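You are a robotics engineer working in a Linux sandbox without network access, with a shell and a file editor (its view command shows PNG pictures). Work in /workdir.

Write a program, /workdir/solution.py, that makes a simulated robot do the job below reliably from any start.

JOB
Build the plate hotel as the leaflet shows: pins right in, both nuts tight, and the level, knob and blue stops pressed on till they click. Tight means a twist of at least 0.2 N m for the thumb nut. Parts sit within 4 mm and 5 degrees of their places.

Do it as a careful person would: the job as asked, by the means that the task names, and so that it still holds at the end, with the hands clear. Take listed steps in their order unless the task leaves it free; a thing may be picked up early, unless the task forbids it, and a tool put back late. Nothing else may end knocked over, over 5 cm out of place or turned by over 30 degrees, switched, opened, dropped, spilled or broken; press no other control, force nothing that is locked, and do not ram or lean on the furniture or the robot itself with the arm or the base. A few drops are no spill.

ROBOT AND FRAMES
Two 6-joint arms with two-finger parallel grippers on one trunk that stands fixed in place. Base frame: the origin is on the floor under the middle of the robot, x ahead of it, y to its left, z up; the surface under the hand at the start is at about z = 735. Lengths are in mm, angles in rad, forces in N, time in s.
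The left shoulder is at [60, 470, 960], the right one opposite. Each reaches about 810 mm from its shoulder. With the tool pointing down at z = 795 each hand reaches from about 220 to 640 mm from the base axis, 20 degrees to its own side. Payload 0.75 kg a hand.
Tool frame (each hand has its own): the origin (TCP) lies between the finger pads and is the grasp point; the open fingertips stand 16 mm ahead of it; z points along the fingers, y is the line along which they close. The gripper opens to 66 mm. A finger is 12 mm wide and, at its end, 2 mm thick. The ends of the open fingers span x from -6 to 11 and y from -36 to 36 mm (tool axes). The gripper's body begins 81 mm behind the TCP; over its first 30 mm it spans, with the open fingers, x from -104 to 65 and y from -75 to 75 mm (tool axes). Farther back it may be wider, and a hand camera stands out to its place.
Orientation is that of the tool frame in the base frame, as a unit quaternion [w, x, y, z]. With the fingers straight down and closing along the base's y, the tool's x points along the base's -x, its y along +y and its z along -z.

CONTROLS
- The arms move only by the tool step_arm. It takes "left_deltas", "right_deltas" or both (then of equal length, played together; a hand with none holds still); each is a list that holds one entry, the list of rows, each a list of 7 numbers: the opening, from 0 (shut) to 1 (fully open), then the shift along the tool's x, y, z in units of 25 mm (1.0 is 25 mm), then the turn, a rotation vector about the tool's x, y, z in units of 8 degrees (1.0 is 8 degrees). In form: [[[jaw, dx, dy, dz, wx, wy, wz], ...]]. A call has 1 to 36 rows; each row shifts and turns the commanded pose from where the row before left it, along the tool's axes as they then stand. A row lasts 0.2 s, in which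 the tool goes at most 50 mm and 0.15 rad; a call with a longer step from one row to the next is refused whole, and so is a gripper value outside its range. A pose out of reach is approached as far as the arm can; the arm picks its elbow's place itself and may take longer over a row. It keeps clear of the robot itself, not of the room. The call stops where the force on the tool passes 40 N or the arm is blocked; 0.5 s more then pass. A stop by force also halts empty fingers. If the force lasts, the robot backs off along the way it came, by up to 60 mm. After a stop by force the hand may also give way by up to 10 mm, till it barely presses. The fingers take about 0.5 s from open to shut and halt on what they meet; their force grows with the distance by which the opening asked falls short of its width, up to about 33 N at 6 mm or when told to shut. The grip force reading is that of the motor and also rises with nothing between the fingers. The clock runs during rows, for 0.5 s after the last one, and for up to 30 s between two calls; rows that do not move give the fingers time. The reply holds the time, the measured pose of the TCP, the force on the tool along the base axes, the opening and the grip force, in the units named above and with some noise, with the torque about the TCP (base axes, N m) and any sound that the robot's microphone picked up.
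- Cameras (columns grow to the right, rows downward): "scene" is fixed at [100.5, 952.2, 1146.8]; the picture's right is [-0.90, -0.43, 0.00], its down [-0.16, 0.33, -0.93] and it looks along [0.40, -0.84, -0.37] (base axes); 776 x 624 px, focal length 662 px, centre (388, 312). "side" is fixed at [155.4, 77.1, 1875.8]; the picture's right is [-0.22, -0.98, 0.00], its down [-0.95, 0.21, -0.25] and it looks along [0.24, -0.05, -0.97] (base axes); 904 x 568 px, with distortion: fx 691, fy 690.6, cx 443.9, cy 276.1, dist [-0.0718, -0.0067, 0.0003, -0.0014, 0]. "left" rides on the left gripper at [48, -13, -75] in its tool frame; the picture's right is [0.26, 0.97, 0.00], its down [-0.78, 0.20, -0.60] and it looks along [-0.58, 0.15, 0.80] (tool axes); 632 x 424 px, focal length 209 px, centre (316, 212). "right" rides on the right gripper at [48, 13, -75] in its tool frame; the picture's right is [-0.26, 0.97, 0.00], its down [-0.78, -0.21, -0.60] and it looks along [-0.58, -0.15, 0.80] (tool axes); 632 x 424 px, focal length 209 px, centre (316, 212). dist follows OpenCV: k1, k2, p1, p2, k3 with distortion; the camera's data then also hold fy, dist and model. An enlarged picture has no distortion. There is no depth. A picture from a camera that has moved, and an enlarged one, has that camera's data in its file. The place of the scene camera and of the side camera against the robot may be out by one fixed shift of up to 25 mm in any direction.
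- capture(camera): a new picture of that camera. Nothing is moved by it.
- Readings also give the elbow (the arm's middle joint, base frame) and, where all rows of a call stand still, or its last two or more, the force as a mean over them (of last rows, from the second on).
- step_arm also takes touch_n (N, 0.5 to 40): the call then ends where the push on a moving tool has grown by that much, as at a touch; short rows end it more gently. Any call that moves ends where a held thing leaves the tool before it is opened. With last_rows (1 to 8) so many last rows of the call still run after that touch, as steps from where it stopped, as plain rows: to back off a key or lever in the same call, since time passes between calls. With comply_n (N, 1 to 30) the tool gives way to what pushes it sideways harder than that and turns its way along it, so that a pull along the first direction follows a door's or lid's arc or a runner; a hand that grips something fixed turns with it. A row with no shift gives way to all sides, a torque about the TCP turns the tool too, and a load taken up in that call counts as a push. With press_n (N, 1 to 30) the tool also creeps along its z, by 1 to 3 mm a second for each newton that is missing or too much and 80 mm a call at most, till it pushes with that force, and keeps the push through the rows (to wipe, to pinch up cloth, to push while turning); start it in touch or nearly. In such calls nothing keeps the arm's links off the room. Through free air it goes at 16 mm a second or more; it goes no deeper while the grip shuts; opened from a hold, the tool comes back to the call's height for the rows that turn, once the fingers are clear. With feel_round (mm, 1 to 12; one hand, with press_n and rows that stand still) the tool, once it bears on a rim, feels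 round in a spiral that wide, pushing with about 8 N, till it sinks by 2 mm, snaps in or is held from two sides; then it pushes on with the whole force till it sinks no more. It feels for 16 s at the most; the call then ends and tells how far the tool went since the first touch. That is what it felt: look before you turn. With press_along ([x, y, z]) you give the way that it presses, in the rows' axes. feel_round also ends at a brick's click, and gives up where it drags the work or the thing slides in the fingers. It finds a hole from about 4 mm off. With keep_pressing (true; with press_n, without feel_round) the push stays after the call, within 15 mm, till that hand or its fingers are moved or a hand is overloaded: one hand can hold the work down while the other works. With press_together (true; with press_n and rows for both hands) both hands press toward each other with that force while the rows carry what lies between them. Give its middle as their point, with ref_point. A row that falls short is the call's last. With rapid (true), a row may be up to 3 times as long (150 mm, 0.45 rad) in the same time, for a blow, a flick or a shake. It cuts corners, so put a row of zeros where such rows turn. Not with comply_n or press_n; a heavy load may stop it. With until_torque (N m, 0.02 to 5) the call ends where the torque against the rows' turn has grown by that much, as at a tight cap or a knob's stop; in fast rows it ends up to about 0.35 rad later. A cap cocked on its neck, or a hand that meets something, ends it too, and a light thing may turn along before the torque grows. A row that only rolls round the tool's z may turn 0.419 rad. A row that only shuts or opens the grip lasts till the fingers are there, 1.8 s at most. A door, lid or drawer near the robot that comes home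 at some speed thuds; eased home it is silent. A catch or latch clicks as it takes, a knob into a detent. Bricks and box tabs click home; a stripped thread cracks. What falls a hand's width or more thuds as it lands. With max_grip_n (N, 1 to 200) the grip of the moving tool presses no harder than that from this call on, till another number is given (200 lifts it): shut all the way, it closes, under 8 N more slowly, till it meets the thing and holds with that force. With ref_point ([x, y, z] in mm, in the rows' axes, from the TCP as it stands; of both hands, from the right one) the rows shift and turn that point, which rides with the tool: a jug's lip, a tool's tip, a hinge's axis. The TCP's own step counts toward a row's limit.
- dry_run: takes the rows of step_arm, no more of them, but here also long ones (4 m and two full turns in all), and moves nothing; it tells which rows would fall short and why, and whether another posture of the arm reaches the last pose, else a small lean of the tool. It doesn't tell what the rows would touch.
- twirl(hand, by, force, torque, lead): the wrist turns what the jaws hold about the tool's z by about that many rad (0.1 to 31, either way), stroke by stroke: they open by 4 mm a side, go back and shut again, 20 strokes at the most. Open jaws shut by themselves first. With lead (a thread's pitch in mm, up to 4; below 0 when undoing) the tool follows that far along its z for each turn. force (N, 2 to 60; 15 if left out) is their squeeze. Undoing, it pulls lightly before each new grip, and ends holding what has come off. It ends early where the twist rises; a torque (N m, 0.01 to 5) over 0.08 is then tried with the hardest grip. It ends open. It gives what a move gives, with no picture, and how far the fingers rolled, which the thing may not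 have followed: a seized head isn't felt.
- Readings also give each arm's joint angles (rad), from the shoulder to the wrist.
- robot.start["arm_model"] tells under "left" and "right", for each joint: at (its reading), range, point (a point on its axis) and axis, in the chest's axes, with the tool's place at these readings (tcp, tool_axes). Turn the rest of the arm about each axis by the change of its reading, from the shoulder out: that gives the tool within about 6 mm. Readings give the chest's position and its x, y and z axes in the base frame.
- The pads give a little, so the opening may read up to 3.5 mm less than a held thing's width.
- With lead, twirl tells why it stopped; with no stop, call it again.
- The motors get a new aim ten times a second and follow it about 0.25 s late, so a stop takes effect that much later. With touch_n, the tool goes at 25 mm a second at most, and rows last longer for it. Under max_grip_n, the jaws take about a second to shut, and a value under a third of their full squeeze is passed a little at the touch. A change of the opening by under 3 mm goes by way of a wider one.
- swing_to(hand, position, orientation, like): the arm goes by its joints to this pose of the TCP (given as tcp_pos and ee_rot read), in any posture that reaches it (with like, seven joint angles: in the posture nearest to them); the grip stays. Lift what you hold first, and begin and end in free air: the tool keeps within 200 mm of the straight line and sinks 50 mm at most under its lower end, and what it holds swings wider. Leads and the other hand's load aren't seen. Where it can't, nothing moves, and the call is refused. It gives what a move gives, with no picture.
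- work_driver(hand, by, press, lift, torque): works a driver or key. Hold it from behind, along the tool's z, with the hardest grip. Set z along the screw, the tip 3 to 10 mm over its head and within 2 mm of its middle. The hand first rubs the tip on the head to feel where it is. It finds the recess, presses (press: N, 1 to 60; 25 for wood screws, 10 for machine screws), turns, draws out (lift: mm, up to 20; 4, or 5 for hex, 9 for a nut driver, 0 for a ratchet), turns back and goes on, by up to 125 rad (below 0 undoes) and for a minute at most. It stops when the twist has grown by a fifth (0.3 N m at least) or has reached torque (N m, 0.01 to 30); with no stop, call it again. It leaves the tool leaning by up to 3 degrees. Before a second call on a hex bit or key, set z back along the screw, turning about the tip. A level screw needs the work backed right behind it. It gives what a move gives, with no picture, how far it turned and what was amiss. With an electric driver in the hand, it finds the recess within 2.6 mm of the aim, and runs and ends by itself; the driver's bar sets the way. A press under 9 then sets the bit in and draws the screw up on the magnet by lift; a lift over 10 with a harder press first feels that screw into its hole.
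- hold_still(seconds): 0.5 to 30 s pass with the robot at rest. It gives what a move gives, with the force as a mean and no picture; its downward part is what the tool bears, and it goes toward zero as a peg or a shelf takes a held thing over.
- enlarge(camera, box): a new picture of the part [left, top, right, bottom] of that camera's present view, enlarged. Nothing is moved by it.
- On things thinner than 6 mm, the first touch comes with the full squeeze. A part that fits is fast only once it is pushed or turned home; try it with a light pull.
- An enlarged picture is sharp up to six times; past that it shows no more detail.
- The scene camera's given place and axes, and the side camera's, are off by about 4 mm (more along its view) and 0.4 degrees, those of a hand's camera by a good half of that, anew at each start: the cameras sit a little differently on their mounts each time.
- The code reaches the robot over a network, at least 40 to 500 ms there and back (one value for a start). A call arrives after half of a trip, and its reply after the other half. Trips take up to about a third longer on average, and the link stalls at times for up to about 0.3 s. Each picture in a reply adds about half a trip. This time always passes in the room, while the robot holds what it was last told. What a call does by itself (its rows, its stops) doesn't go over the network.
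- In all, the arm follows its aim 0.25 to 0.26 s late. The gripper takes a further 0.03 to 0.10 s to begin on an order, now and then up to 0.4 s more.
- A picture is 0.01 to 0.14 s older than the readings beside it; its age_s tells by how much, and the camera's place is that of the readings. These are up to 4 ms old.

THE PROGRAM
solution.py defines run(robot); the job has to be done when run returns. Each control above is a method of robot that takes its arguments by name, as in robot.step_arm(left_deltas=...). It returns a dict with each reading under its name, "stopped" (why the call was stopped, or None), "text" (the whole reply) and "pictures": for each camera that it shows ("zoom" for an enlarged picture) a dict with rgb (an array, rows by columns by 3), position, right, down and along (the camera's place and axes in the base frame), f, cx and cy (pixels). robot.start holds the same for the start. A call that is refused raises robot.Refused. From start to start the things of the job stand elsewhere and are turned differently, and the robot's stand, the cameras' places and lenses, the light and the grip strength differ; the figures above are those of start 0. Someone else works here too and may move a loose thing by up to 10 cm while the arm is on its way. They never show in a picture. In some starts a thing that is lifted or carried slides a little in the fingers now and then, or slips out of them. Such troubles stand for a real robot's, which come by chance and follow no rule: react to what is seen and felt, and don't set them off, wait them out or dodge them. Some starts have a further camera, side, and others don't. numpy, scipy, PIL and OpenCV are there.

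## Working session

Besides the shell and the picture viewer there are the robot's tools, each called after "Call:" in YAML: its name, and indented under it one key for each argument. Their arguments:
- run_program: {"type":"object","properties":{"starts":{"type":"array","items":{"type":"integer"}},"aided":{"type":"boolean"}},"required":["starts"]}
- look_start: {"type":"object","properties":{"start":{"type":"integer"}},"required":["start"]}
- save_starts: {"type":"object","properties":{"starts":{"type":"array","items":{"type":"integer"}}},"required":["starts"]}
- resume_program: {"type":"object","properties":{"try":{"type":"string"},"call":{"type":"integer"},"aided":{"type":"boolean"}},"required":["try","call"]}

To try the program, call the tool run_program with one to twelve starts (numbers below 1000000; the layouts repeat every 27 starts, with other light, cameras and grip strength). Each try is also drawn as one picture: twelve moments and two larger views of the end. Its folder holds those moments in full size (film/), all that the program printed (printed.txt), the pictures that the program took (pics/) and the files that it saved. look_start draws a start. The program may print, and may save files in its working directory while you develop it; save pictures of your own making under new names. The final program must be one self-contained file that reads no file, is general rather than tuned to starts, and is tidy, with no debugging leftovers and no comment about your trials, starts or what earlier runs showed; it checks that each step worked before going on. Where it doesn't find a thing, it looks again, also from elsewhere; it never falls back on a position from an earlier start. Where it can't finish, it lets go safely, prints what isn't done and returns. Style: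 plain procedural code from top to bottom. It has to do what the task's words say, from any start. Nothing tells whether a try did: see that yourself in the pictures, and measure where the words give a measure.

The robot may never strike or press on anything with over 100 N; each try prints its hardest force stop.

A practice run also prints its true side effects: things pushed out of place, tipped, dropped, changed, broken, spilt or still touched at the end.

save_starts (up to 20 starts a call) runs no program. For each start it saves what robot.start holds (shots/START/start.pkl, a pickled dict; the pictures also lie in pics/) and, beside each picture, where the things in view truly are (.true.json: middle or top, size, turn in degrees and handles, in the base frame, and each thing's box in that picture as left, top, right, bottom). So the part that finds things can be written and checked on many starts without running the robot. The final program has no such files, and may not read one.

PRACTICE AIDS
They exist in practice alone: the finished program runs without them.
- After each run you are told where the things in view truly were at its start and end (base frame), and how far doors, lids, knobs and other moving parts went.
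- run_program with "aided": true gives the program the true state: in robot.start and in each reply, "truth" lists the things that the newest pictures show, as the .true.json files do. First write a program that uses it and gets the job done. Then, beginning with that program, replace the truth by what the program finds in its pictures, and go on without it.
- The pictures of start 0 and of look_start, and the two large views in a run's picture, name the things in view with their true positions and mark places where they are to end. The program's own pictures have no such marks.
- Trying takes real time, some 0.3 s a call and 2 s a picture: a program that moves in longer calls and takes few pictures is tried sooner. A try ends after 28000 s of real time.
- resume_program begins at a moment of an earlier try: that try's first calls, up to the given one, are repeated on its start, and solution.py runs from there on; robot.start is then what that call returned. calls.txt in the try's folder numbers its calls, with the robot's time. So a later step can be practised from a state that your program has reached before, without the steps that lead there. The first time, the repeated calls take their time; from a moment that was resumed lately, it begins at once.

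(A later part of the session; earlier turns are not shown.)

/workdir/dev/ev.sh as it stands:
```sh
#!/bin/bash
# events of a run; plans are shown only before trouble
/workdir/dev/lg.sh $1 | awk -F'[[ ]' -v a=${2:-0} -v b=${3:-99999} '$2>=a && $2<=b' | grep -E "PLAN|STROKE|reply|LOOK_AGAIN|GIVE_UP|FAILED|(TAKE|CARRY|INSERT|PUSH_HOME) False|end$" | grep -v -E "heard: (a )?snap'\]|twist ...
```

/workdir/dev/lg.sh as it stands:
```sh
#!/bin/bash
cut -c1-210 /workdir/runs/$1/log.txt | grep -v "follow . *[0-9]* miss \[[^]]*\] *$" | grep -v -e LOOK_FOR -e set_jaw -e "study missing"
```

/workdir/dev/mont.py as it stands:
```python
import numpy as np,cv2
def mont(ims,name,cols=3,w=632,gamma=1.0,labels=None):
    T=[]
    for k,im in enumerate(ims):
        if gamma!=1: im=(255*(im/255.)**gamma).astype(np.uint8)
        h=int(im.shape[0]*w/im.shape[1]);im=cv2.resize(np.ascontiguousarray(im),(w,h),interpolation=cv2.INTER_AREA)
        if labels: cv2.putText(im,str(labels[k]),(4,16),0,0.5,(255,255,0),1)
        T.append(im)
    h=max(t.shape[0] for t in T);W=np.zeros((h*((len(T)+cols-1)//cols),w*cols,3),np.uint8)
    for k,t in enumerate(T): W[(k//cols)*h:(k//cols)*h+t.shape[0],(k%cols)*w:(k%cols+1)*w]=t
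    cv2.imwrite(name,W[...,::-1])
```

```bash
cd /workdir; cat dev/ov.py; sh() { dev/lg.sh $1 | awk -F'[[ ]' -v a=$2 -v b=$3 '$2>=a && $2<=b' | sed -E 's/ +/ /g; s/\[ /[/g; s/^\[([0-9]+) [0-9]+\]/\1/' | cut -c1-150 | grep -v "follow [lr] [0-9]* miss \[[^]]*\] *$"; }; sh 030_start9 735 779; echo; sh 030_start25 742 767
```

```text
import sys,cv2,glob,numpy as np
sys.path.insert(0,'/workdir/dev')
from mont import mont
d=sys.argv[1];ims=[];lab=[]
for a in sys.argv[2:]:
    n=int(a.rstrip('zw'));im=cv2.imread(f'/workdir/runs/{d}/ov/{n:04d}.jpg')[...,::-1]
    T=[im[:,k:k+632] for k in range(0,im.shape[1],632)]
    if a.endswith('z'): T=T[-1:]
    if a.endswith('w'): T=T[:1]
    ims+=T;lab+=[n]*len(T)
mont(ims,'/workdir/v/a.png',cols=2 if len(ims)<=4 else 3,w=632 if len(ims)<=4 else 500,labels=lab)
735 see stop True moved [0.7 0.1 0.2] 0.8 n 52 0.92/35/2 0.92/35/1 0.93/28/0
735 RELEASE None
735 IS_DONE True
735 IS_DONE True
735 CHECKPOINT 735 nest
735 PLAN nest@[366. 234.] left -> [439. 27. 866.] | pick lean 15 az 1 cam top c 0.1+0.0 | put lean 16 az -1 cam top c 0.1+0.1 | total 0.8 0.4s
738 see nest True moved [0.3 -0. 1.2] 0.3 n 405 0.88/337/1 0.88/337/1 0.88/337/1
742 GRASP True
744 see nest True moved [0.3 -0.2 0.1] 0.4 n 329 0.91/278/2 0.91/277/1 0.90/274/0
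744 TAKE True
745 follow l 11 miss [-4.5 -0.3 -0.7] off [0.8 -29.6 29.1] rot [-0.3 -0. -0.4] w 29.4 F [-5. 7. -2.] Mz 0.02
745 CARRY True
747 see nest True moved [-0. -0.1 -0.2] 0.3 n 329 0.81/251/3 0.80/251/1 0.79/250/0
747 see upright True moved [-1.2 0.4 -1.3] 0.9 n 89 0.96/67/6 0.96/67/3 0.96/67/1
748 follow l 4 miss [1.5 -0.5 0.8] off [0.8 1.4 33.4] rot [-0. -0.3 -0.1] w 29.4 F [-6. 6. -3.] Mz -0.02
750 see nest True moved [-0. 0. -0.] 0.1 n 313 0.85/245/0 0.86/249/0 0.87/251/0
750 see upright True moved [-0.2 -0. -0.2] 0.1 n 22 0.68/12/0 0.73/12/0 0.55/9/0
751 follow l 1 miss [1. -1. 5.8] off [0.9 1.4 34.6] rot [0.5 -0.1 0.2] w 29.4 F [-1. 2. -3.] Mz -0.05
752 follow l 1 miss [-0.7 -0.6 -4.6] off [0.6 -0.9 24.2] rot [-0.1 0. -0.1] w 29.4 F [6. -8. -1.] Mz 0.05
753 follow l 1 miss [0.9 0.7 0.5] off [-0.8 0.9 24.3] rot [-0. 0. 0.] w 29.4 F [5. -6. -2.] Mz 0.0
754 follow l 1 miss [0.8 0.8 0.7] off [-0.9 0.7 24.6] rot [-0.1 0. 0. ] w 29.4 F [-0. -1. -3.] Mz -0.04
755 bear_on True w 29.4 off [-0.5 0.6 17.6] rot [0.2 -0. -0. ] w 29.4 F [8. -9. 0.] Mz -0.07
757 see nest True moved [-0. 0. -0.1] 0.1 n 329 0.84/250/0 0.84/253/1 0.84/253/0
757 see upright True moved [-0.4 -0.4 -5. ] 1.3 n 47 0.77/28/1 0.77/28/0 0.84/31/5
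758 follow l 2 miss [-1.2 -0.3 -1.6] off [-0. -1.4 30.9] rot [-0.2 0.2 0.1] w 29.4 F [-6. 7. -4.] Mz -0.04
760 see nest True moved [-0. 0. 0.] 0.1 n 329 0.87/258/1 0.87/261/0 0.86/258/0
760 see upright True moved [0.4 0.2 -0.9] 0.3 n 40 0.80/25/0 0.80/25/0 0.88/32/0
761 follow l 1 miss [0.6 -0.9 1. ] off [1.1 0.7 28.4] rot [0.1 0. -0.2] w 29.4 F [6. -9. -0.] Mz 0.03
762 follow l 1 miss [1. 1.1 0.6] off [-1. 1.1 26.2] rot [0.2 -0.1 0.1] w 29.4 F [7. -9. -0.] Mz 0.0
763 follow l 1 miss [0.9 0.7 1. ] off [-0.8 1. 26.3] rot [0.1 0. 0.1] w 29.4 F [-3. 8. -1.] Mz 0.0
764 follow l 1 miss [0.9 0.7 0.9] off [-0.9 0.9 26.1] rot [-0. -0.1 0.3] w 29.4 F [2. -0. -3.] Mz -0.02
765 follow l 1 miss [1. 0.8 -0. ] off [-0.6 1.2 25.5] rot [0.3 -0. -0.1] w 29.4 F [7. -8. 0.] Mz 0.02
766 bear_on True w 29.4 off [-0.2 -2.2 15.3] rot [-0.1 0.2 -0. ] w 29.4 F [-1. 0. 3.] Mz 0.04
768 see nest True moved [2.5 0.2 -5.9] 9.5 n 327 0.38/125/10 0.43/153/10 0.79/213/1
768 see upright True moved [0.5 0.2 4.4] 1.1 n 67 0.76/45/7 0.79/45/5 0.77/45/2
769 bear_on True w 29.3 off [1.6 -3. 4.7] rot [0.3 -0.1 -0. ] w 29.3 F [-9. 10. 4.] Mz -0.03
770 press True w 29.3 off [1.4 -3.8 4.2] rot [0.3 -0.3 -0.1] w 29.3 F [6. -5. 11.] Mz -0.08
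771 relax None w 29.3 off [1.4 -3.7 4.2] rot [0.4 -0.4 -0.2] w 29.3 F [7. -8. 4.] Mz -0.07
773 see nest True moved [3.4 0.1 -4.4] 13.8 n 301 0.28/85/6 0.45/121/14 0.76/199/2
773 see upright True moved [-1.3 0.3 0.2] 0.3 n 57 0.74/38/2 0.72/38/1 0.51/26/3
773 PUSH_HOME False
773 glide FAILED
775 see nest True moved [-0. 0.1 0.1] 0.2 n 242 0.73/196/1 0.73/195/0 0.73/194/0
775 see upright True moved [-0.1 -0. 0. ] 0.1 n 55 0.75/38/1 0.73/38/0 0.77/39/0
776 bear_on True w 29.3 off [-0.6 1.2 20.1] rot [14.4 0.7 0.1] w 29.3 F [11. -10. 0.] Mz -0.06
777 relax None w 29.3 off [-0.4 1.2 20.2] rot [14.6 0.5 0.1] w 29.3 F [3. -2. 0.] Mz -0.03
779 see nest True moved [-0. 0. 0.] 0.1 n 242 0.78/207/0 0.77/207/0 0.77/207/0
779 see upright True moved [0. 0. 0.1] 0.0 n 44 0.84/35/0 0.82/33/0 0.84/34/0
779 glide FAILED

742 see stop True moved [0.8 -0.2 0.8] 1.0 n 57 0.96/40/5 0.98/41/2 0.86/37/0
742 RELEASE None
742 IS_DONE True
742 IS_DONE True
742 CHECKPOINT 742 nest
742 PLAN nest@[315. 351.] left -> [437. 35. 868.] | pick lean 8 az 9 cam low c 0.4+0.0 | put lean 8 az 4 cam low c 0.5+0.0 | total 1.8 0.5s
745 see nest True moved [-0.9 -2. 1.1] 0.1 n 273 0.90/220/7 0.90/219/4 0.90/219/3
748 GRASP True
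751 see nest True moved [0.6 0.1 0.5] 0.4 n 167 0.93/131/3 0.93/131/1 0.93/134/0
751 TAKE True
752 follow l 13 miss [-0.1 0.9 1.9] off [-0.8 -25.2 32. ] rot [-0.1 0.1 0.2] w 29.2 F [-5. 8. -3.] Mz -0.04
752 CARRY True
754 see nest True moved [0.3 -0.1 -5. ] 2.5 n 165 0.55/78/14 0.84/125/10 0.60/95/1
754 see upright True moved [-0.5 -1.4 -0.1] 0.2 n 36 0.97/28/0 0.97/28/0 0.97/28/0
755 follow l 4 miss [0.9 -0.9 -2.3] off [1. 0.7 30.2] rot [-0.3 0. -0. ] w 29.2 F [-7. 8. -2.] Mz 0.02
757 see nest True moved [0. -0. -0.1] 0.1 n 167 0.80/124/0 0.78/122/0 0.80/124/0
757 see upright True moved [-1.5 -0.3 -1.5] 2.3 n 13 0.92/9/0 1.00/9/0 1.00/10/1
758 follow l 1 miss [-0.3 0.7 -0.7] off [-0.5 -0.2 26.9] rot [0.1 0. -0.2] w 29.2 F [8. -10. -1.] Mz -0.03
759 follow l 1 miss [-0.4 0.1 2.5] off [-0.3 -0.4 27.8] rot [-0. -0.2 0.3] w 29.2 F [-4. 4. -2.] Mz -0.04
760 follow l 1 miss [1.5 -0.1 -1.3] off [0.1 1.7 24.5] rot [0.4 0.2 -0.1] w 29.2 F [-4. 3. -2.] Mz 0.03
761 follow l 1 miss [0.3 0.2 -0.4] off [-0.3 0.3 23.8] rot [0. 0.1 -0. ] w 29.2 F [7. -8. -0.] Mz 0.02
762 bear_on True w 29.2 off [0.3 0.2 20.8] rot [0.1 -0.6 0.2] w 29.2 F [6. -7. 0.] Mz -0.01
763 relax None w 29.2 off [0.7 0.3 20.7] rot [0.2 -0.7 0.2] w 29.2 F [5. -6. 0.] Mz 0.02
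765 see nest True moved [0.6 -0. -0.6] 3.0 n 165 0.45/74/5 0.81/123/1 0.80/123/0
765 see upright True moved [2.8 0. -2.4] 1.6 n 25 0.88/27/2 0.92/28/2 0.92/27/1
765 glide FAILED
767 see nest True moved [0. -0. 0.] 0.0 n 169 0.80/124/0 0.81/124/0 0.81/124/0
767 see upright True moved [0.2 0.3 -0.2] 0.9 n 29 0.79/28/0 0.80/29/0 0.83/30/0
767 glide FAILED
767 glide FAILED
767 glide FAILED
767 glide FAILED
767 glide FAILED
767 glide FAILED
```

```bash
cd /workdir; python dev/ov.py 030_start9 747 750z 757 768z; cp v/a.png v/b.png;  python dev/ov.py 030_start25 754 757z 765z
```

```text
(no output)
```

View /workdir/v/b.png

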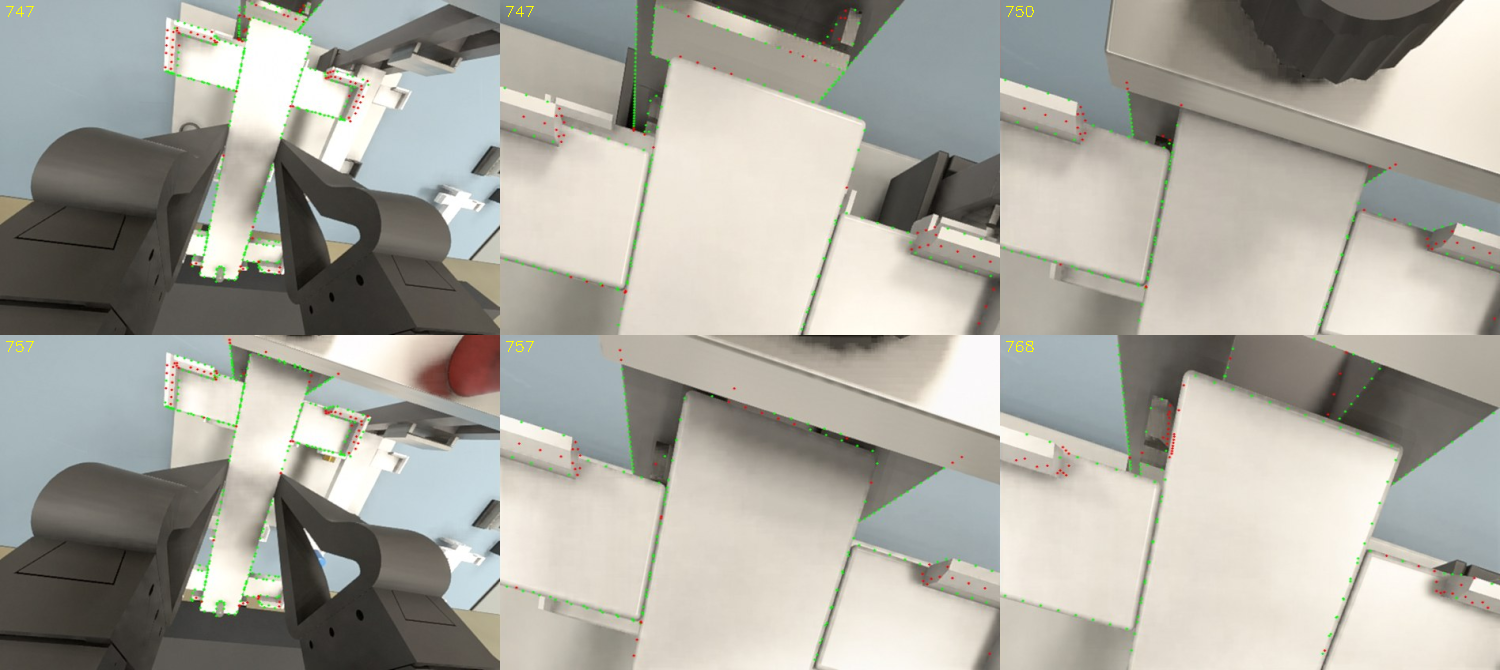

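View /workdir/v/a.png

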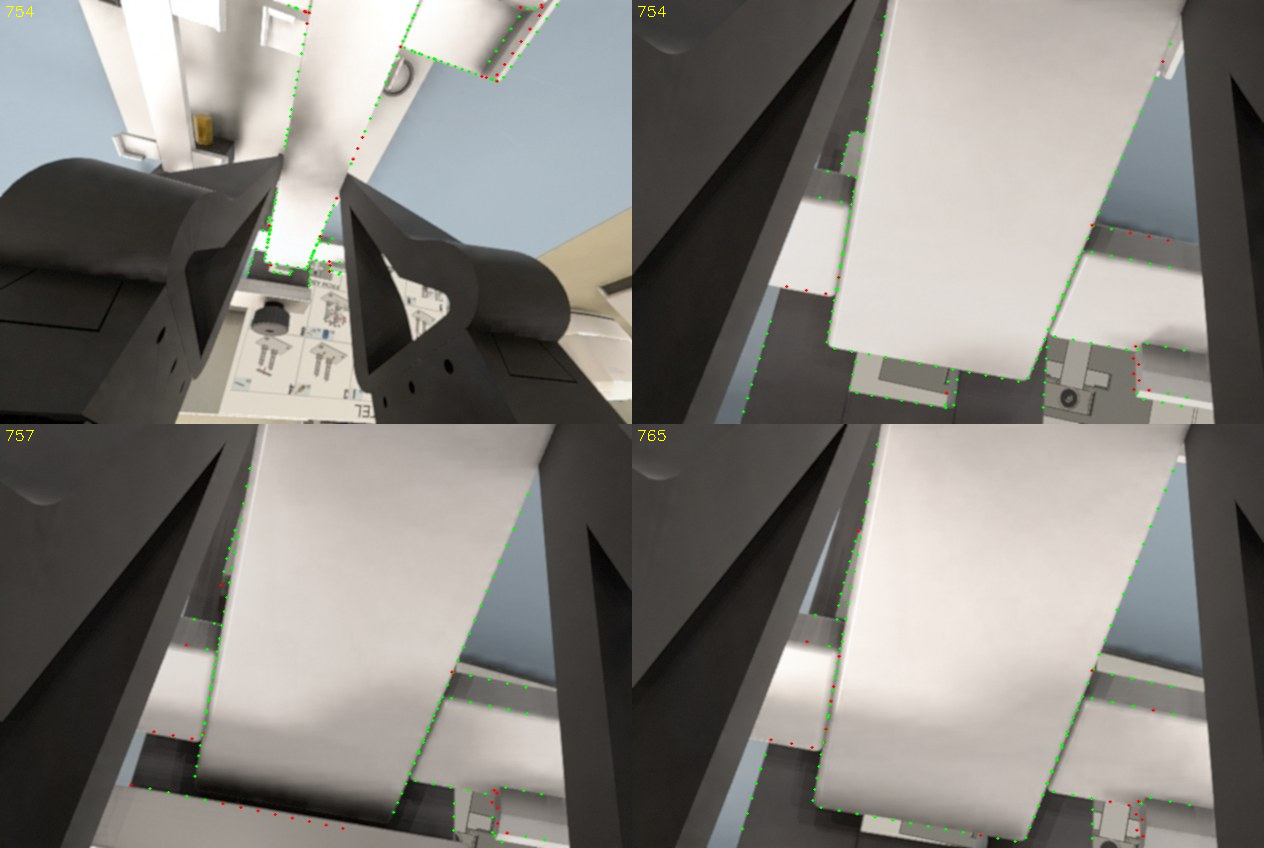

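```bash
cd /workdir; cat > dev/stat.py <<'E'
import sys,re,glob
kinds=sys.argv[1].split(',');rows=[]
for d in sys.argv[2:]:
  for f in sorted(glob.glob(f'/workdir/runs/{d}/log.txt')):
    L=open(f).read().split('\n');idx=[i for i,l in enumerate(L) if ' PLAN ' in l or 'CHECKPOINT' in l and ('again' in l or 'screw' in l or 'end' in l)]+[len(L)]
    for a,b in zip(idx,idx[1:]):
        m=re.search(r'\[(\d+).*PLAN (\w+)@.*?\] (\w+) -> \[(.*?)\].*put lean (\S+) az (\S+) cam (\w+) c (\S+) \| total (\S+)',L[a])
        if not m or m[2] not in kinds: continue
        z=float(m[4].split()[2])
        if z<745: continue
        seg=L[a:b];res=[l.split()[-1] for l in seg if 'INSERT' in l]
        if not res: continue
        n=sum('bear_on' in l for l in seg[:[i for i,l in enumerate(seg) if 'INSERT' in l][0]])
        first=next((re.search(r'off \[(.*?)\]',l) for l in seg if 'bear_on' in l),None)
        rows.append((m[2],round(z/10),n,f"{f.split('/')[-2][4:]:8s}{m[1]:>5} {m[2]} z{z:.0f} {m[3][0]} lean {m[5]} az {m[6]} {m[7]} t{m[9]} pushes {n} {res[0]} first {' '.join(first[1].split()) if first else ''}"))
import collections
c=collections.Counter((r[0],r[2]<=2) for r in rows);print(sorted(c.items()))
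for r in sorted(rows):
    if r[2]>2 or len(kinds)==1: print(r[3])
E
python dev/stat.py nest '030_*' '028_*'; python dev/stat.py upright,pin,bar,nut,knob,stop,post,level,target '030_*' '028_*'
```

```text
[(('nest', False), 12), (('nest', True), 35)]
start0   1080 nest z799 l lean 30 az 8 top t0.7 pushes 2 True first 0. 1. 16.1
start11   878 nest z799 r lean 30 az 7 top t0.7 pushes 2 True first 1.1 1.4 16.6
start11   910 nest z798 l lean 30 az 9 top t0.7 pushes 2 True first -0. 1.8 18.3
start12   649 nest z800 r lean 22 az -0 top t0.8 pushes 2 True first -0. 1.3 17.8
start12   680 nest z798 l lean 22 az 1 top t0.9 pushes 2 True first -0.6 1.2 15.7
start15   841 nest z799 r lean 30 az -5 top t0.8 pushes 2 True first -0. 0.7 14.9
start15   872 nest z798 l lean 30 az -5 top t0.9 pushes 2 True first 0.8 1. 16.5
start16   606 nest z798 r lean 30 az -6 top t0.8 pushes 2 True first 0.3 0.4 16.2
start16   638 nest z799 l lean 15 az 1 top t2.6 pushes 2 True first -0.1 1.2 16.3
start18   585 nest z799 r lean 30 az -1 top t0.7 pushes 2 True first 0.8 0.5 16.2
start18   616 nest z799 l lean 23 az -0 top t0.8 pushes 2 True first -0. 0.7 14.8
start19   806 nest z798 l lean 30 az -4 top t0.6 pushes 2 True first -0.1 1.1 16.5
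start19   837 nest z799 r lean 30 az -5 top t2.1 pushes 2 True first 0.4 1.2 16.7
start20   966 nest z798 l lean 30 az -6 top t0.7 pushes 2 True first 0. 1.2 15.7
start20   998 nest z799 r lean 30 az -6 top t0.9 pushes 2 True first 0.2 1.8 16.9
start21   699 nest z799 l lean 15 az -0 top t2.9 pushes 2 True first 0.1 1. 16.4
start24   631 nest z799 l lean 30 az -0 top t0.8 pushes 2 True first 0.1 0.9 17.3
start25   595 nest z798 l lean 22 az 1 top t1.3 pushes 2 True first 0.7 0.6 17.8
start25   650 nest z800 r lean 30 az 1 top t0.9 pushes 2 True first -0.2 1. 16.6
start5    602 nest z798 l lean 30 az -1 top t0.7 pushes 2 True first -0.3 0.9 16.5
start5    630 nest z800 r lean 22 az -1 top t1.3 pushes 2 True first -0.3 1.2 16.7
start7    570 nest z798 l lean 30 az 0 top t0.7 pushes 2 True first 0.2 1.4 15.4
start7    599 nest z800 r lean 22 az -1 top t1.6 pushes 2 True first -0.1 1.1 17.2
start9    613 nest z798 l lean 30 az -0 top t0.8 pushes 2 True first -0.2 0.8 15.9
start9    642 nest z800 r lean 30 az -1 top t1.6 pushes 2 True first 0.6 0.9 14.2
start24   589 nest z799 r lean 30 az 0 top t0.7 pushes 4 True first -0.8 0.4 17.2
start21   731 nest z799 r lean 22 az -0 low t3.5 pushes 6 True first -0.8 1.1 18.8
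start16   943 nest z865 l lean 24 az 3 top t0.7 pushes 2 True first -0.2 0.8 11.7
start9    879 nest z863 l lean 38 az 0 top t1.3 pushes 2 True first -0.3 0.9 17.8
start18   851 nest z863 l lean 26 az 3 top t0.6 pushes 4 True first 0.1 0.1 15.1
start25   842 nest z864 l lean 23 az 2 top t0.7 pushes 5 True first 0.7 0.8 16.5
start12   841 nest z868 l lean 23 az 1 top t0.9 pushes 2 True first -0.5 1. 15.4
start15   970 nest z868 l lean 23 az -4 top t0.8 pushes 2 True first 1.1 1.5 16.4
start16   728 nest z868 r lean 1 az -12 low t1.0 pushes 2 True first 0.4 0.6 13.2
start24   732 nest z869 l lean 0 az 21 low t0.9 pushes 2 False first -0.1 0.7 17.8
start24   788 nest z869 r lean 22 az -1 top t0.6 pushes 2 True first 0.4 0.6 15.8
start5    731 nest z868 l lean 23 az -0 top t0.7 pushes 2 True first -0.6 1.2 13.3
start7    743 nest z868 l lean 23 az 1 top t0.9 pushes 2 True first -0.6 1. 16.3
start9    846 nest z867 r lean 1 az -0 low t0.9 pushes 2 True first -0. 0.3 15.6
start5    763 nest z869 r lean 0 az -37 low t1.0 pushes 4 True first 0.4 -0.3 16.9
start7    694 nest z867 r lean 1 az 1 low t0.8 pushes 4 True first 0.4 0.4 19.5
start12   779 nest z869 r lean 0 az -9 low t0.8 pushes 6 True first 0. 0.8 18.5
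start19   931 nest z869 r lean 1 az -28 low t0.9 pushes 7 True first 0.1 1.1 17.9
start25   742 nest z868 l lean 8 az 4 low t1.8 pushes 12 False first 0.3 0.2 20.8
start9    735 nest z866 l lean 16 az -1 top t0.8 pushes 13 False first -0.5 0.6 17.6
start16   757 nest z867 l lean 31 az -0 low t2.6 pushes 14 False first -0.3 -0.9 17.1
start18   713 nest z869 l lean 1 az 24 low t0.9 pushes 17 False first -0.2 0.2 16.4
[(('bar', False), 2), (('bar', True), 12), (('knob', False), 4), (('knob', True), 10), (('level', False), 2), (('level', True), 3), (('nut', False), 12), (('nut', True), 17), (('pin', False), 5), (('pin', True), 23), (('post', True), 4), (('stop', False), 2), (('stop', True), 29), (('target', True), 4), (('upright', False), 1), (('upright', True), 27)]
start12   226 bar z934 r lean 37 az 89 low t2.5 pushes 4 True first -1.8 1.1 21.
start11   478 bar z934 r lean 37 az 97 top t2.2 pushes 5 True first -1. -0.5 21.8
start11   801 knob z944 l lean 37 az -51 low t0.4 pushes 3 True first 1.6 1. 10.7
start15   766 knob z944 l lean 45 az -49 low t0.5 pushes 3 True first -1.2 -2.2 10.5
start24   515 knob z944 l lean 30 az -44 low t0.3 pushes 3 True first 2.5 0.9 12.3
start9    540 knob z944 l lean 45 az -45 low t0.6 pushes 3 True first -0.7 -0.9 10.1
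start7    899 level z748 l lean 37 az -105 top t1.7 pushes 9 True first 0.5 0.8 4.2
start5    897 level z748 l lean 37 az -105 top t1.6 pushes 12 False first 0.4 0.6 3.4
start0    879 nut z951 r lean 30 az 38 low t1.1 pushes 3 True first 0.8 4. 8.3
start11   537 nut z951 r lean 22 az 53 low t0.9 pushes 3 True first -1.2 2.9 6.3
start16   277 nut z951 r lean 15 az 45 low t0.8 pushes 3 True first 0.4 3.9 6.8
start18   255 nut z951 l lean 22 az -46 low t0.9 pushes 3 True first 1. 0.4 6.
start19   454 nut z951 r lean 23 az 41 low t0.9 pushes 3 True first -1. 4.1 7.1
start25   386 nut z951 l lean 30 az -44 low t1.3 pushes 3 True first 0.1 0.7 3.8
start5    382 nut z951 l lean 37 az -45 low t1.1 pushes 3 True first 1.3 1.1 6.2
start9    379 nut z951 l lean 30 az -46 low t1.5 pushes 3 True first 0.1 0.3 6.2
start12   398 nut z951 l lean 37 az -46 low t1.6 pushes 5 True first 0.7 1.6 7.2
start0    709 nut z951 l lean 30 az -53 low t1.0 pushes 7 True first 0.8 0.2 5.6
start21   364 nut z951 l lean 37 az -60 top t3.2 pushes 12 False first 1.1 2.1 5.
start20   668 nut z951 r lean 45 az 70 low t2.5 pushes 13 True first -1. 2.9 7.1
start16   129 pin z769 l lean 38 az -0 top t2.2 pushes 3 True first 1.4 -27.4 -1.8
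start20   436 pin z769 r lean 38 az -6 top t1.7 pushes 3 True first -4.6 -29. -2.5
start0    627 pin z769 r lean 45 az 8 low t2.9 pushes 4 True first -0.8 -27.5 -2.9
start12   118 pin z769 l lean 38 az -0 top t1.7 pushes 4 True first 1.6 -28.2 -1.9
start24   114 pin z769 r lean 38 az 0 top t1.6 pushes 5 True first -0.7 -27.9 -1.2
start5    659 stop z826 l lean 1 az 6 low t0.7 pushes 3 True first 1.9 1.3 7.2
start7    806 stop z894 r lean 44 az 118 low t2.8 pushes 5 True first -0.5 0.8 5.6
start25    65 upright z749 r lean 68 az 1 top t0.5 pushes 3 True first -2.4 1. 38.2
```

```bash
cd /workdir; cat > dev/sh.sh <<'E'
#!/bin/bash
/workdir/dev/lg.sh $1 | awk -F'[[ ]' -v a=$2 -v b=$3 '$2>=a && $2<=b' | sed -E 's/ +/ /g; s/\[ /[/g; s/^\[([0-9]+) [0-9]+\]/\1/; s/ Mz .*//; s/follow [lr] [0-9]+ miss \[[^]]*\]/f/; s/ moved / /; s/\.( |\])/\1/g' | cut -c1-140 | grep -v -E "^[0-9]+ (f *|IS_DONE.*|CHECKPOINT.*|RELEASE.*)$"
E
chmod +x dev/sh.sh; dev/sh.sh 030_start20 668 712; echo; dev/sh.sh 030_start21 364 402; echo; dev/sh.sh 030_start0 715 740
```

```text
668 SCREW_DOWN None
668 PLAN nut@[711 -167] right -> [507 -95 951] | pick lean 45 az 31 cam low c 1.6+0.0 | put lean 45 az 70 cam low c 0.1+0.0 | total 2.5 0.1s
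672 see nut True [-0.9 -1.3 0.8] 8.7 n 79 0.81/57/4 0.81/57/3 0.74/53/1
676 GRASP True
679 see nut True [0.2 0.3 1 ] 0.2 n 65 0.88/50/2 0.88/50/1 0.88/50/0
679 TAKE True
680 f off [1.5 0.5 35.2] rot [-0.1 -0 -0 ] w 24.2 F [-1 -2 1]
680 CARRY True
682 see nut True [0 0.1 -0 ] 0.1 n 65 0.94/56/1 0.94/56/0 0.94/56/0
682 see upright True [0.4 0.4 -0.5] 0.5 n 36 0.83/26/0 0.84/27/0 0.86/28/0
683 f off [-0.4 1.6 19.1] rot [-0 0.4 0.1] w 24.2 F [2 0 2]
685 see nut True [0 0 -0] 0.1 n 65 0.91/54/0 0.91/54/0 0.91/54/0
685 see upright True [-0.6 -0.2 0.1] 0.4 n 57 0.89/49/1 0.86/48/1 0.86/48/0
686 f off [-0.2 -0.2 11.7] rot [0.1 -0.4 -0.1] w 24.2 F [1 -0 2]
687 f off [-0 -0.8 9.8] rot [0.1 -0.1 0.3] w 24.2 F [-0 0 2]
688 f off [-0.6 -0.1 9.3] rot [-0.5 0.3 -0.3] w 24.2 F [1 0 2]
689 bear_on True w 24.2 off [-1 2.9 7.1] rot [0.2 1.1 -0.3] w 24.2 F [-0 -2 9]
690 relax None w 24.2 off [-0.8 2.9 7.3] rot [0.2 1 -0.4] w 24.2 F [-1 -1 2]
692 see nut True [-0 -0 0] 0.0 n 65 0.89/52/0 0.89/52/0 0.89/52/0
692 see upright True [0.9 -0.6 0.2] 0.6 n 73 0.93/69/13 0.92/69/1 0.95/70/0
693 f off [1.1 0.6 13.6] rot [0.3 -0.5 -0.3] w 24.2 F [1 2 -4]
695 see nut True [-0 -0 0] 0.1 n 65 0.94/55/0 0.94/55/0 0.94/55/0
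695 see upright True [-1.4 1.1 0.2] 0.2 n 74 0.92/66/12 0.93/67/2 0.93/68/0
696 f off [-0.8 -0.7 11.6] rot [-0.1 0.4 0.3] w 24.2 F [6 4 -1]
697 f off [1.1 -0.3 9.2] rot [0.2 -0.4 -0.2] w 24.2 F [0 -1 1]
698 f off [-0.4 1 10.9] rot [0 0.4 0.1] w 24.2 F [-5 -4 0]
699 f off [0 1.1 10.5] rot [0.2 0.2 0.1] w 24.2 F [5 2 -1]
700 f off [-0 -0.7 8.4] rot [-0.2 -0 -0.1] w 24.2 F [6 3 -0]
701 bear_on True w 24.2 off [-0.6 1.8 7 ] rot [0.4 0.8 -0.3] w 24.2 F [0 -0 7]
702 relax None w 24.2 off [-0.8 1.5 7 ] rot [0.3 0.8 -0.4] w 24.2 F [0 1 1]
703 reply ['the right tool went since the first touch: [2.9, -2.0, -0.1]']
705 see nut True [-0 -0 -0] 0.0 n 65 0.94/55/0 0.94/55/0 0.94/55/0
705 see upright True [2 -0.8 -0.2] 0.6 n 64 0.89/58/23 0.93/62/1 0.91/60/1
706 f off [0 -0.2 7.1] rot [0.1 -0.9 0.5] w 24.2 F [-4 -2 2]
708 see nut True [-0 -0 0] 0.0 n 65 0.91/53/0 0.91/53/0 0.91/53/0
708 see upright True [-2.3 -0.3 -0 ] 0.9 n 81 0.80/69/30 0.93/76/1 0.93/76/0
709 f off [1 2.1 7.1] rot [0.2 -0.1 0.5] w 24.2 F [6 5 2]
710 f off [1.1 2.1 7.1] rot [0 0.2 -0.1] w 24.2 F [6 4 3]
711 bear_on True w 24.2 off [0.8 4.4 6.7] rot [0 0.8 -1 ] w 24.2 F [-4 -3 10]
712 relax None w 24.2 off [0.9 3.7 6.8] rot [-0.5 0.7 -1.3] w 24.2 F [-0 -1 4]

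364 SCREW_DOWN None
364 PLAN nut@[561 88] left -> [479 82 951] | pick lean 38 az -90 cam top c 0.6+1.0 | put lean 37 az -60 cam top c 0.0+0.0 | total 3.2 0.2s
368 see nut True [-1 3.8 0.6] 1.7 n 64 0.80/41/6 0.86/44/4 0.86/46/1
373 GRASP True
376 see nut True [0.1 -0.4 -0.3] 1.0 n 42 0.60/24/2 0.63/24/0 0.60/24/0
376 TAKE True
377 f off [-0.4 0.3 34 ] rot [-0.1 -0 -0 ] w 24.3 F [5 -3 0]
377 CARRY True
379 see nut True [0 -0 -0.1] 0.1 n 41 0.68/26/0 0.68/26/1 0.66/26/0
379 see upright None [0 0 -0] 0.0 n 0 0.00/0/0
380 f off [-0.9 0.2 17.8] rot [0.1 -0.2 0.1] w 24.3 F [1 0 2]
382 see nut True [0 0 -0] 0.1 n 41 0.68/26/0 0.66/26/1 0.66/26/0
382 see upright None [0 -0 -0] 0.0 n 0 0.00/0/0
383 f off [0.8 0.8 13.2] rot [-0.1 0.1 0.2] w 24.3 F [-0 -1 2]
384 f off [0.1 -0.9 9.1] rot [-0 -0 -0.1] w 24.3 F [0 -0 2]
385 f off [0.3 -0.2 7.7] rot [0.2 0.1 -0.1] w 24.3 F [-3 2 -0]
386 bear_on True w 24.3 off [1.1 2.1 5 ] rot [-0.3 0.8 -0.1] w 24.3 F [1 -0 7]
387 relax None w 24.3 off [1.2 2.5 5.2] rot [-0.4 0.9 -0.1] w 24.3 F [2 -0 0]
389 see nut True [-0 0 -0] 0.1 n 41 0.71/26/0 0.66/25/0 0.71/26/0
389 see upright None [0 0 0] 0.0 n 0 0.00/0/0
390 f off [-0.4 1 15 ] rot [-0.3 -0.3 0 ] w 24.3 F [1 -1 -3]
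392 see nut True [0 -0 -0] 0.0 n 41 0.66/25/0 0.63/25/1 0.63/25/0
392 see upright None [0 0 -0] 0.0 n 0 0.00/0/0
393 f off [2.1 -1 12.5] rot [-0 0.2 -0 ] w 24.3 F [0 -0 2]
394 f off [-1 0.1 9.9] rot [0.1 0.1 -0.1] w 24.3 F [-0 -0 2]
395 f off [-0.5 0.7 9.8] rot [0.1 -0.2 -0 ] w 24.3 F [-4 4 -2]
396 f off [-0.4 0.3 8.1] rot [-0.3 -0.1 -0.1] w 24.3 F [6 -4 -1]
397 bear_on True w 24.3 off [0.9 1.6 5.2] rot [0 0.9 0.4] w 24.3 F [1 0 6]
398 relax None w 24.3 off [0.8 1.5 5.4] rot [0.4 0.8 0.8] w 24.3 F [1 0 -1]
399 reply ['the left tool went since the first touch: [9.7, 0.4, -5.4]', 'stopped in row 1 (left hand): it sank and bears again, or is held 
401 see nut True [0 -0 -0] 0.0 n 41 0.63/26/0 0.66/24/0 0.63/24/0
401 see upright None [-0 -0 0] 0.0 n 0 0.00/0/0
402 f off [-0.3 0.7 12.2] rot [-0 -0.4 -0 ] w 24.3 F [1 -1 -2]

715 GRASP True
718 see nut True [0.1 -0.2 0.7] 0.3 n 58 0.78/41/1 0.79/41/0 0.81/41/0
718 TAKE True
719 f off [0.4 0.2 37.5] rot [-0 0.5 0.3] w 24.8 F [-3 3 -2]
719 CARRY True
721 see nut True [0.1 -0.1 -0.1] 0.0 n 57 0.88/47/0 0.88/47/0 0.88/46/0
721 see upright True [-1.8 -0.2 -0.5] 0.1 n 90 0.83/74/3 0.85/76/1 0.80/73/0
722 f off [-0.9 0.6 15.1] rot [-0.2 0 0.1] w 24.8 F [0 0 2]
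724 see nut True [-0 0 0] 0.0 n 57 0.84/45/0 0.82/44/0 0.81/44/0
724 see upright True [-0.2 -0.1 0.5] 0.2 n 137 0.90/129/1 0.89/128/0 0.89/127/0
725 f off [-0.6 -0.3 8.1] rot [0.3 -0.7 0.1] w 24.8 F [-3 3 -0]
726 bear_on True w 24.8 off [0.8 0.2 5.6] rot [-0.1 0.7 -0.4] w 24.8 F [4 -3 3]
727 relax None w 24.8 off [0.5 -0.2 4.9] rot [-0.1 0.6 -0.4] w 24.8 F [-1 1 -2]
729 see nut True [-0 0 0] 0.0 n 58 0.81/44/0 0.79/43/0 0.81/43/0
729 see upright True [-0 -0.1 -0.2] 0.1 n 136 0.89/133/1 0.88/133/1 0.88/135/0
730 f off [0.1 0.6 17 ] rot [-0.1 0.2 0 ] w 24.8 F [-4 5 -2]
732 see nut True [0 -0 -0] 0.0 n 57 0.82/45/0 0.82/44/0 0.82/45/0
732 see upright True [0.1 0.1 0.2] 0.0 n 128 0.85/114/0 0.86/113/0 0.86/113/0
733 f off [0.6 0.2 13.3] rot [-0 0.2 0.1] w 24.8 F [0 -0 1]
734 f off [-0.4 -1.3 7.5] rot [0.2 -0.3 -0.4] w 24.8 F [-4 4 -1]
735 f off [0.1 0 8.2] rot [0.1 -0 0 ] w 24.8 F [5 -4 -0]
736 bear_on True w 24.8 off [1.9 3.7 6.4] rot [-0.3 1.2 0.1] w 24.8 F [2 -2 10]
737 relax None w 24.8 off [1.8 3.7 7.6] rot [-0.4 1.2 -0 ] w 24.8 F [-3 2 -2]
738 reply ['the left tool went since the first touch: [6.4, 2.7, -5.5]', 'stopped in row 1 (left hand): it sank and bears again, or is held 
740 see nut True [0 -0 -0] 0.0 n 57 0.82/45/0 0.82/45/0 0.84/45/0
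740 see upright True [-0.9 -0.2 -0.2] 0.1 n 98 0.92/93/2 0.85/88/0 0.86/86/0
```

```bash
cd /workdir; grep -n "" runs/030_start16/log.txt | awk -F'[[ ]' '$2>=433 && $2<=466' | cut -c1-150 | sed -E 's/ +/ /g; s/^[0-9]+://' ; echo; awk -F'[[ ]' '$2>=385 && $2<=398' runs/030_start24/log.txt | cut -c1-150| sed -E 's/ +/ /g'; echo; dev/sh.sh 030_start0 1110 1149; dev/sh.sh 030_start16 893 945
```

```text
[433 644] follow l 7 miss [ 0.1 -0.3 1. ] 
[435 644] see nut True moved [ 0.8 -0.1 0.7] 0.3 n 76 0.78/50/2 0.75/49/1 0.74/48/0
[435 644] RELEASE None
[435 644] IS_DONE True
[435 644] IS_DONE False
[435 644] CHECKPOINT 435 screw
[435 644] STROKE right 18 37.5
[436 649] follow l 18 miss [-0.1 -0.6 -2.6] 
[437 654] follow r 19 miss [ 2.6 -1.2 4.2] 
[439 654] see bar True moved [-0.3 -1. -0.9] 0.7 n 52 0.77/56/2 0.77/57/1 0.79/58/0
[439 654] see upright True moved [-0.2 -0. -0. ] 0.1 n 19 0.95/15/0 0.92/12/0 1.00/13/1
[439 654] see nut True moved [ 0.6 0.2 -0. ] 0.3 n 78 0.81/56/2 0.85/57/0 0.86/57/0
[439 654] HEIGHT_OF_NUT 7.147961808790484
[439 654] glide FAILED
[441 654] see bar True moved [-0.1 0. -0. ] 0.2 n 51 0.75/56/0 0.75/56/0 0.75/56/0
[441 654] see upright True moved [-0.1 -0. -0. ] 0.0 n 19 0.84/15/0 1.00/13/0 0.00/0/0
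[441 654] see nut True moved [ 0.1 0. -0. ] 0.1 n 78 0.81/56/0 0.82/56/0 0.83/56/0
[441 654] HEIGHT_OF_NUT 7.173773028115846
[441 654] glide FAILED
[442 656] set_jaw None w 0.0 
[443 657] set_jaw None w 40.1 
[443 657] glide FAILED
[443 657] SCREW_DOWN None
[443 657] IS_DONE True
[443 657] IS_DONE False
[443 657] CHECKPOINT 443 screw
[443 657] STROKE right 18 37.5
[444 659] follow r 6 miss [ 1. -1.5 -2.8] 
[446 659] see bar True moved [ 0.2 0.1 -0.3] 0.1 n 24 0.96/39/1 0.96/40/0 0.96/40/0
[446 659] see upright None moved [-0. -0. -0.] 0.0 n 0 0.00/0/0
[446 659] see nut True moved [ 0. -0.2 0. ] 0.1 n 79 0.81/57/0 0.81/58/0 0.82/58/0
[446 659] HEIGHT_OF_NUT 7.180708162979329
[447 661] follow r 3 miss [ 1. -0.2 -0.3] 
[449 661] see bar True moved [ 0. -0.4 0.4] 0.2 n 79 0.91/83/1 0.90/82/0 0.90/82/0
[449 661] see upright True moved [ 0.3 -0.3 0. ] 0.2 n 52 0.81/53/1 0.80/54/0 0.84/57/0
[449 661] see nut True moved [-0.3 0.7 -0.3] 0.6 n 80 0.96/66/1 0.96/67/1 0.94/66/0
[449 661] HEIGHT_OF_NUT 7.036820951425312
[450 663] set_jaw None w 24.2 
[451 667] bear_on True w 24.0 
[452 668] set_jaw None w 40.2 
[453 673] follow r 19 miss [-0.4 0.4 2.5] 
[454 674] follow r 1 miss [ 0.3 -0.1 -10.7] 
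[455 675] follow r 2 miss [-0.9 0.1 13.2] 
[456 676] set_jaw None w 0.0 
[457 677] set_jaw None w 39.8 
[457 677] glide FAILED
[457 677] SCREW_DOWN None
[457 677] IS_DONE True
[457 677] IS_DONE False
[457 677] CHECKPOINT 457 screw
[457 677] STROKE right 18 37.5
[458 679] follow r 3 miss [ 0.2 -0.1 -2.8] 
[460 679] see bar True moved [-0.7 0.5 -0.8] 0.3 n 45 0.98/52/2 0.96/37/1 0.96/37/0
[460 679] see upright None moved [-0. -0. -0.] 0.0 n 0 0.00/0/0
[460 679] see nut True moved [ 0.7 -0.2 0.5] 0.1 n 80 0.85/60/2 0.85/60/0 0.85/59/0
[460 679] HEIGHT_OF_NUT 6.921289825025923
[461 680] follow r 3 miss [-0.2 0.6 -0.1] 
[463 680] see bar True moved [-0.2 -0.2 0.3] 0.1 n 77 0.84/77/1 0.84/76/0 0.84/76/0
[463 680] see upright True moved [ 0.1 -0. -0. ] 0.0 n 54 0.81/55/0 0.85/55/0 0.87/56/0
[463 680] see nut True moved [ 0.1 0.1 -0.2] 0.1 n 79 0.87/61/1 0.87/61/0 0.87/62/0
[463 680] HEIGHT_OF_NUT 6.7091361157497715
[464 682] set_jaw None w 24.8 
[465 686] bear_on True w 24.4 
[466 688] set_jaw None w 39.8 

[385 634] see bar True moved [ 0.1 -0.6 -0.2] 0.2 n 102 0.94/96/0 0.94/96/0 0.93/96/0
[385 634] see upright True moved [0.1 0.1 0.4] 0.5 n 163 0.86/174/1 0.87/174/1 0.83/169/0
[385 634] see nut True moved [-0. -0.2 0.1] 0.2 n 68 0.75/46/0 0.76/47/0 0.75/46/0
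[385 634] HEIGHT_OF_NUT 0.4490739398663379
[386 636] set_jaw None w 24.5 
[387 639] reply ['stopped in row 9 (left hand): the torque grew by the amount asked']
[387 639] bear_on False w 24.4 
[388 641] set_jaw None w 40.1 
[389 644] follow l 10 miss [ 1.6 -0.2 -2.9] 
[391 644] see bar True moved [-0.6 0.7 0.2] 0.4 n 101 0.95/96/4 0.95/96/0 0.96/97/0
[391 644] see upright True moved [ 0.3 -0.3 0.2] 0.3 n 167 0.80/161/3 0.81/162/1 0.80/161/0
[391 644] see nut True moved [ 0. -0. 0.] 0.1 n 69 0.83/50/0 0.81/49/0 0.79/47/0
[391 644] HEIGHT_OF_NUT 0.21603449724668167
[392 646] follow l 1 miss [ 0.5 -0.1 0.5] 
[393 647] set_jaw None w 24.4 
[394 649] reply ['stopped in row 4 (left hand): the torque grew by the amount asked']
[394 649] bear_on False w 24.4 
[395 650] set_jaw None w 39.7 
[395 650] glide FAILED
[395 650] SCREW_DOWN None
[395 650] IS_DONE True
[395 650] LOOK_FOR True
[395 650] CHECKPOINT 395 nut
[395 650] PLAN nut@[ 619. -151.] right -> [481. -36. 951.] | pick lean 22 az 25 cam low c 0.1+0.0 | put lean 22 az 46 cam low c 0.0+0.0 | total 0.9 0
[396 655] follow l 17 miss [-1. -3.6 -1.5] 
[397 659] follow r 17 miss [0.2 0.4 3.3] 

1110 see nest True [0.3 0.4 -0.6] 0.9 n 399 0.92/341/5 0.92/342/2 0.92/354/0
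1110 PLAN nest@[362 -386] right -> [418 -97 799] | pick lean 30 az -105 cam top c 0.2+0.0 | put lean 30 az 9 cam top c 0.1+0.0 | total 0.8 0
1114 see nest True [0.5 2.4 1.8] 0.1 n 414 0.72/302/8 0.72/301/6 0.72/302/4
1117 GRASP True
1119 see nest True [0.2 0.3 0.2] 0.3 n 333 0.72/237/1 0.72/237/1 0.72/240/0
1119 TAKE True
1120 f off [0.4 -29.5 27.5] rot [-0.5 -0.4 0.6] w 29.4 F [-4 -5 -0]
1120 CARRY True
1122 see nest True [-0 -0.1 0 ] 0.1 n 333 0.67/222/1 0.67/224/0 0.67/224/0
1122 see upright False [0 -0 0] 0.0 n 79 0.38/33/4 0.35/34/3 0.36/32/4
1124 see nest True [0 -0 -0] 0.0 n 333 0.68/222/0 0.68/223/0 0.68/223/0
1124 see upright False [-0 -0 0] 0.0 n 78 0.37/33/4 0.38/34/4 0.44/36/4
1125 CARRY True
1126 see nest True [0 -0 -0] 0.1 n 334 0.72/241/0 0.72/242/0 0.72/244/0
1130 bear_on True w 29.4 
1131 relax None w 29.4 
1135 see nest True [-0.3 -0.8 0.7] 0.1 n 402 0.75/300/1 0.75/299/1 0.74/299/1
1135 GIVE_UP None
1135 PLAN nest@[474 -323] right -> [418 -99 799] | pick lean 30 az -35 cam top c 0.3+0.0 | put lean 30 az 9 cam top c 0.1+0.8 | total 1.7 0.
1138 see nest True [-0.1 -0 0.1] 0.0 n 407 0.75/299/0 0.75/299/0 0.75/298/0
1142 GRASP True
1144 see nest True [0.2 -0 0.6] 0.4 n 332 0.73/244/2 0.74/246/1 0.73/246/0
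1144 TAKE True
1145 f off [-0.2 -29.8 29.6] rot [-0.2 -0.1 0.7] w 29.5 F [-3 -4 -2]
1145 CARRY True
1147 see nest True [-0 -0.1 0.1] 0.1 n 332 0.68/222/0 0.68/223/0 0.68/222/0
1147 see upright False [-0 0 0] 0.0 n 85 0.32/35/11 0.31/35/8 0.39/37/5
1149 see nest True [0 -0 0] 0.0 n 332 0.68/223/0 0.68/223/0 0.68/223/0
1149 see upright False [-0 -0 0] 0.0 n 91 0.42/36/0 0.33/35/10 0.40/36/6
893 see nest True [-0.3 -1.1 -0.2] 0.1 n 178 0.98/160/0 0.98/160/0 0.97/160/0
893 GIVE_UP None
893 PLAN nest@[443 203] left -> [376 -25 864] | pick lean 22 az 81 cam top c 0.1+0.0 | put lean 24 az 4 cam top c 0.1+0.0 | total 0.7 0.3s
896 see nest True [-0.2 -0.4 -0.7] 0.1 n 403 0.93/360/1 0.93/361/1 0.94/362/1
900 GRASP True
902 see nest True [-0.1 -0.7 0.8] 0.3 n 332 0.84/271/3 0.85/271/1 0.85/273/0
902 TAKE True
903 reply ['stopped in row 11 (left hand): the held thing left the tool']
903 follow l STOPPED 15 miss [4.3 111.1 38.9] 
903 travel FAILED
903 CARRY False
914 LOOK_AGAIN False
914 GIVE_UP None
943 PLAN nest@[440 187] left -> [380 -24 865] | pick lean 23 az 46 cam top c 0.1+0.0 | put lean 24 az 3 cam top c 0.1+0.0 | total 0.7 0.3s
```

```bash
cd /workdir; python dev/ov.py 030_start0 1122 1147; dev/sh.sh 030_start0 1076 1110 | grep -E "upright|foot"; awk -F'[[ ]' '$2>=903 && $2<=943' runs/030_start16/log.txt | cut -c1-150| sed -E 's/ +/ /g' | grep -v follow; dev/ev.sh 030_start0 400 465; grep HAULED runs/030_start0/log.txt | tail -3
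```

```text
1076 see foot True [-0.2 1.4 0.2] 1.0 n 208 0.97/211/2 0.97/211/1 0.97/210/1
1091 see upright True [0.9 -0.4 0.3] 0.2 n 66 0.80/49/0 0.80/49/0 0.81/50/0
1094 see upright True [0.2 -0.1 0.5] 0.1 n 71 0.93/53/1 0.94/53/0 0.94/53/0
1101 see upright True [0.1 0.2 0.1] 0.2 n 69 0.97/51/1 0.96/51/0 0.96/50/0
1106 see upright True [-0.2 -0.2 -0.2] 0.0 n 64 0.89/47/1 0.86/48/1 0.88/48/0
[903 1277] reply ['stopped in row 11 (left hand): the held thing left the tool']
[903 1277] travel FAILED
[903 1277] CARRY False
[904 1278] set_jaw None w 41.8 
[914 1288] LOOK_AGAIN False
[914 1288] GIVE_UP None
[914 1288] IS_DONE True
[918 1296] study missing ['nest']
[921 1299] study missing ['nest']
[924 1302] study missing ['nest']
[927 1306] study missing ['nest']
[930 1311] study missing ['nest']
[933 1314] study missing ['nest']
[937 1322] study missing ['nest']
[940 1326] study missing ['nest']
[943 1329] study missing []
[943 1329] LOOK_FOR True
[943 1329] CHECKPOINT 943 nest
[943 1329] PLAN nest@[440. 187.] left -> [380. -24. 865.] | pick lean 23 az 46 cam top c 0.1+0.0 | put lean 24 az 3 cam top c 0.1+0.0 | total 0.7 0.3
     431 reply ['stopped in row 3 (left hand): the held thing left the tool']
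     442 LOOK_AGAIN True
     457 reply ['stopped in row 3 (left hand): the held thing left the tool']
  ok
465 PLAN upright@[512 -347] right -> [508 -85 749] t 0.5
[415 556]  HAULED to [427. -35.] -82.0
[442 586]  HAULED to [426. -34.] -82.0
[465 611]  HAULED to [426. -33.] -84.0
```

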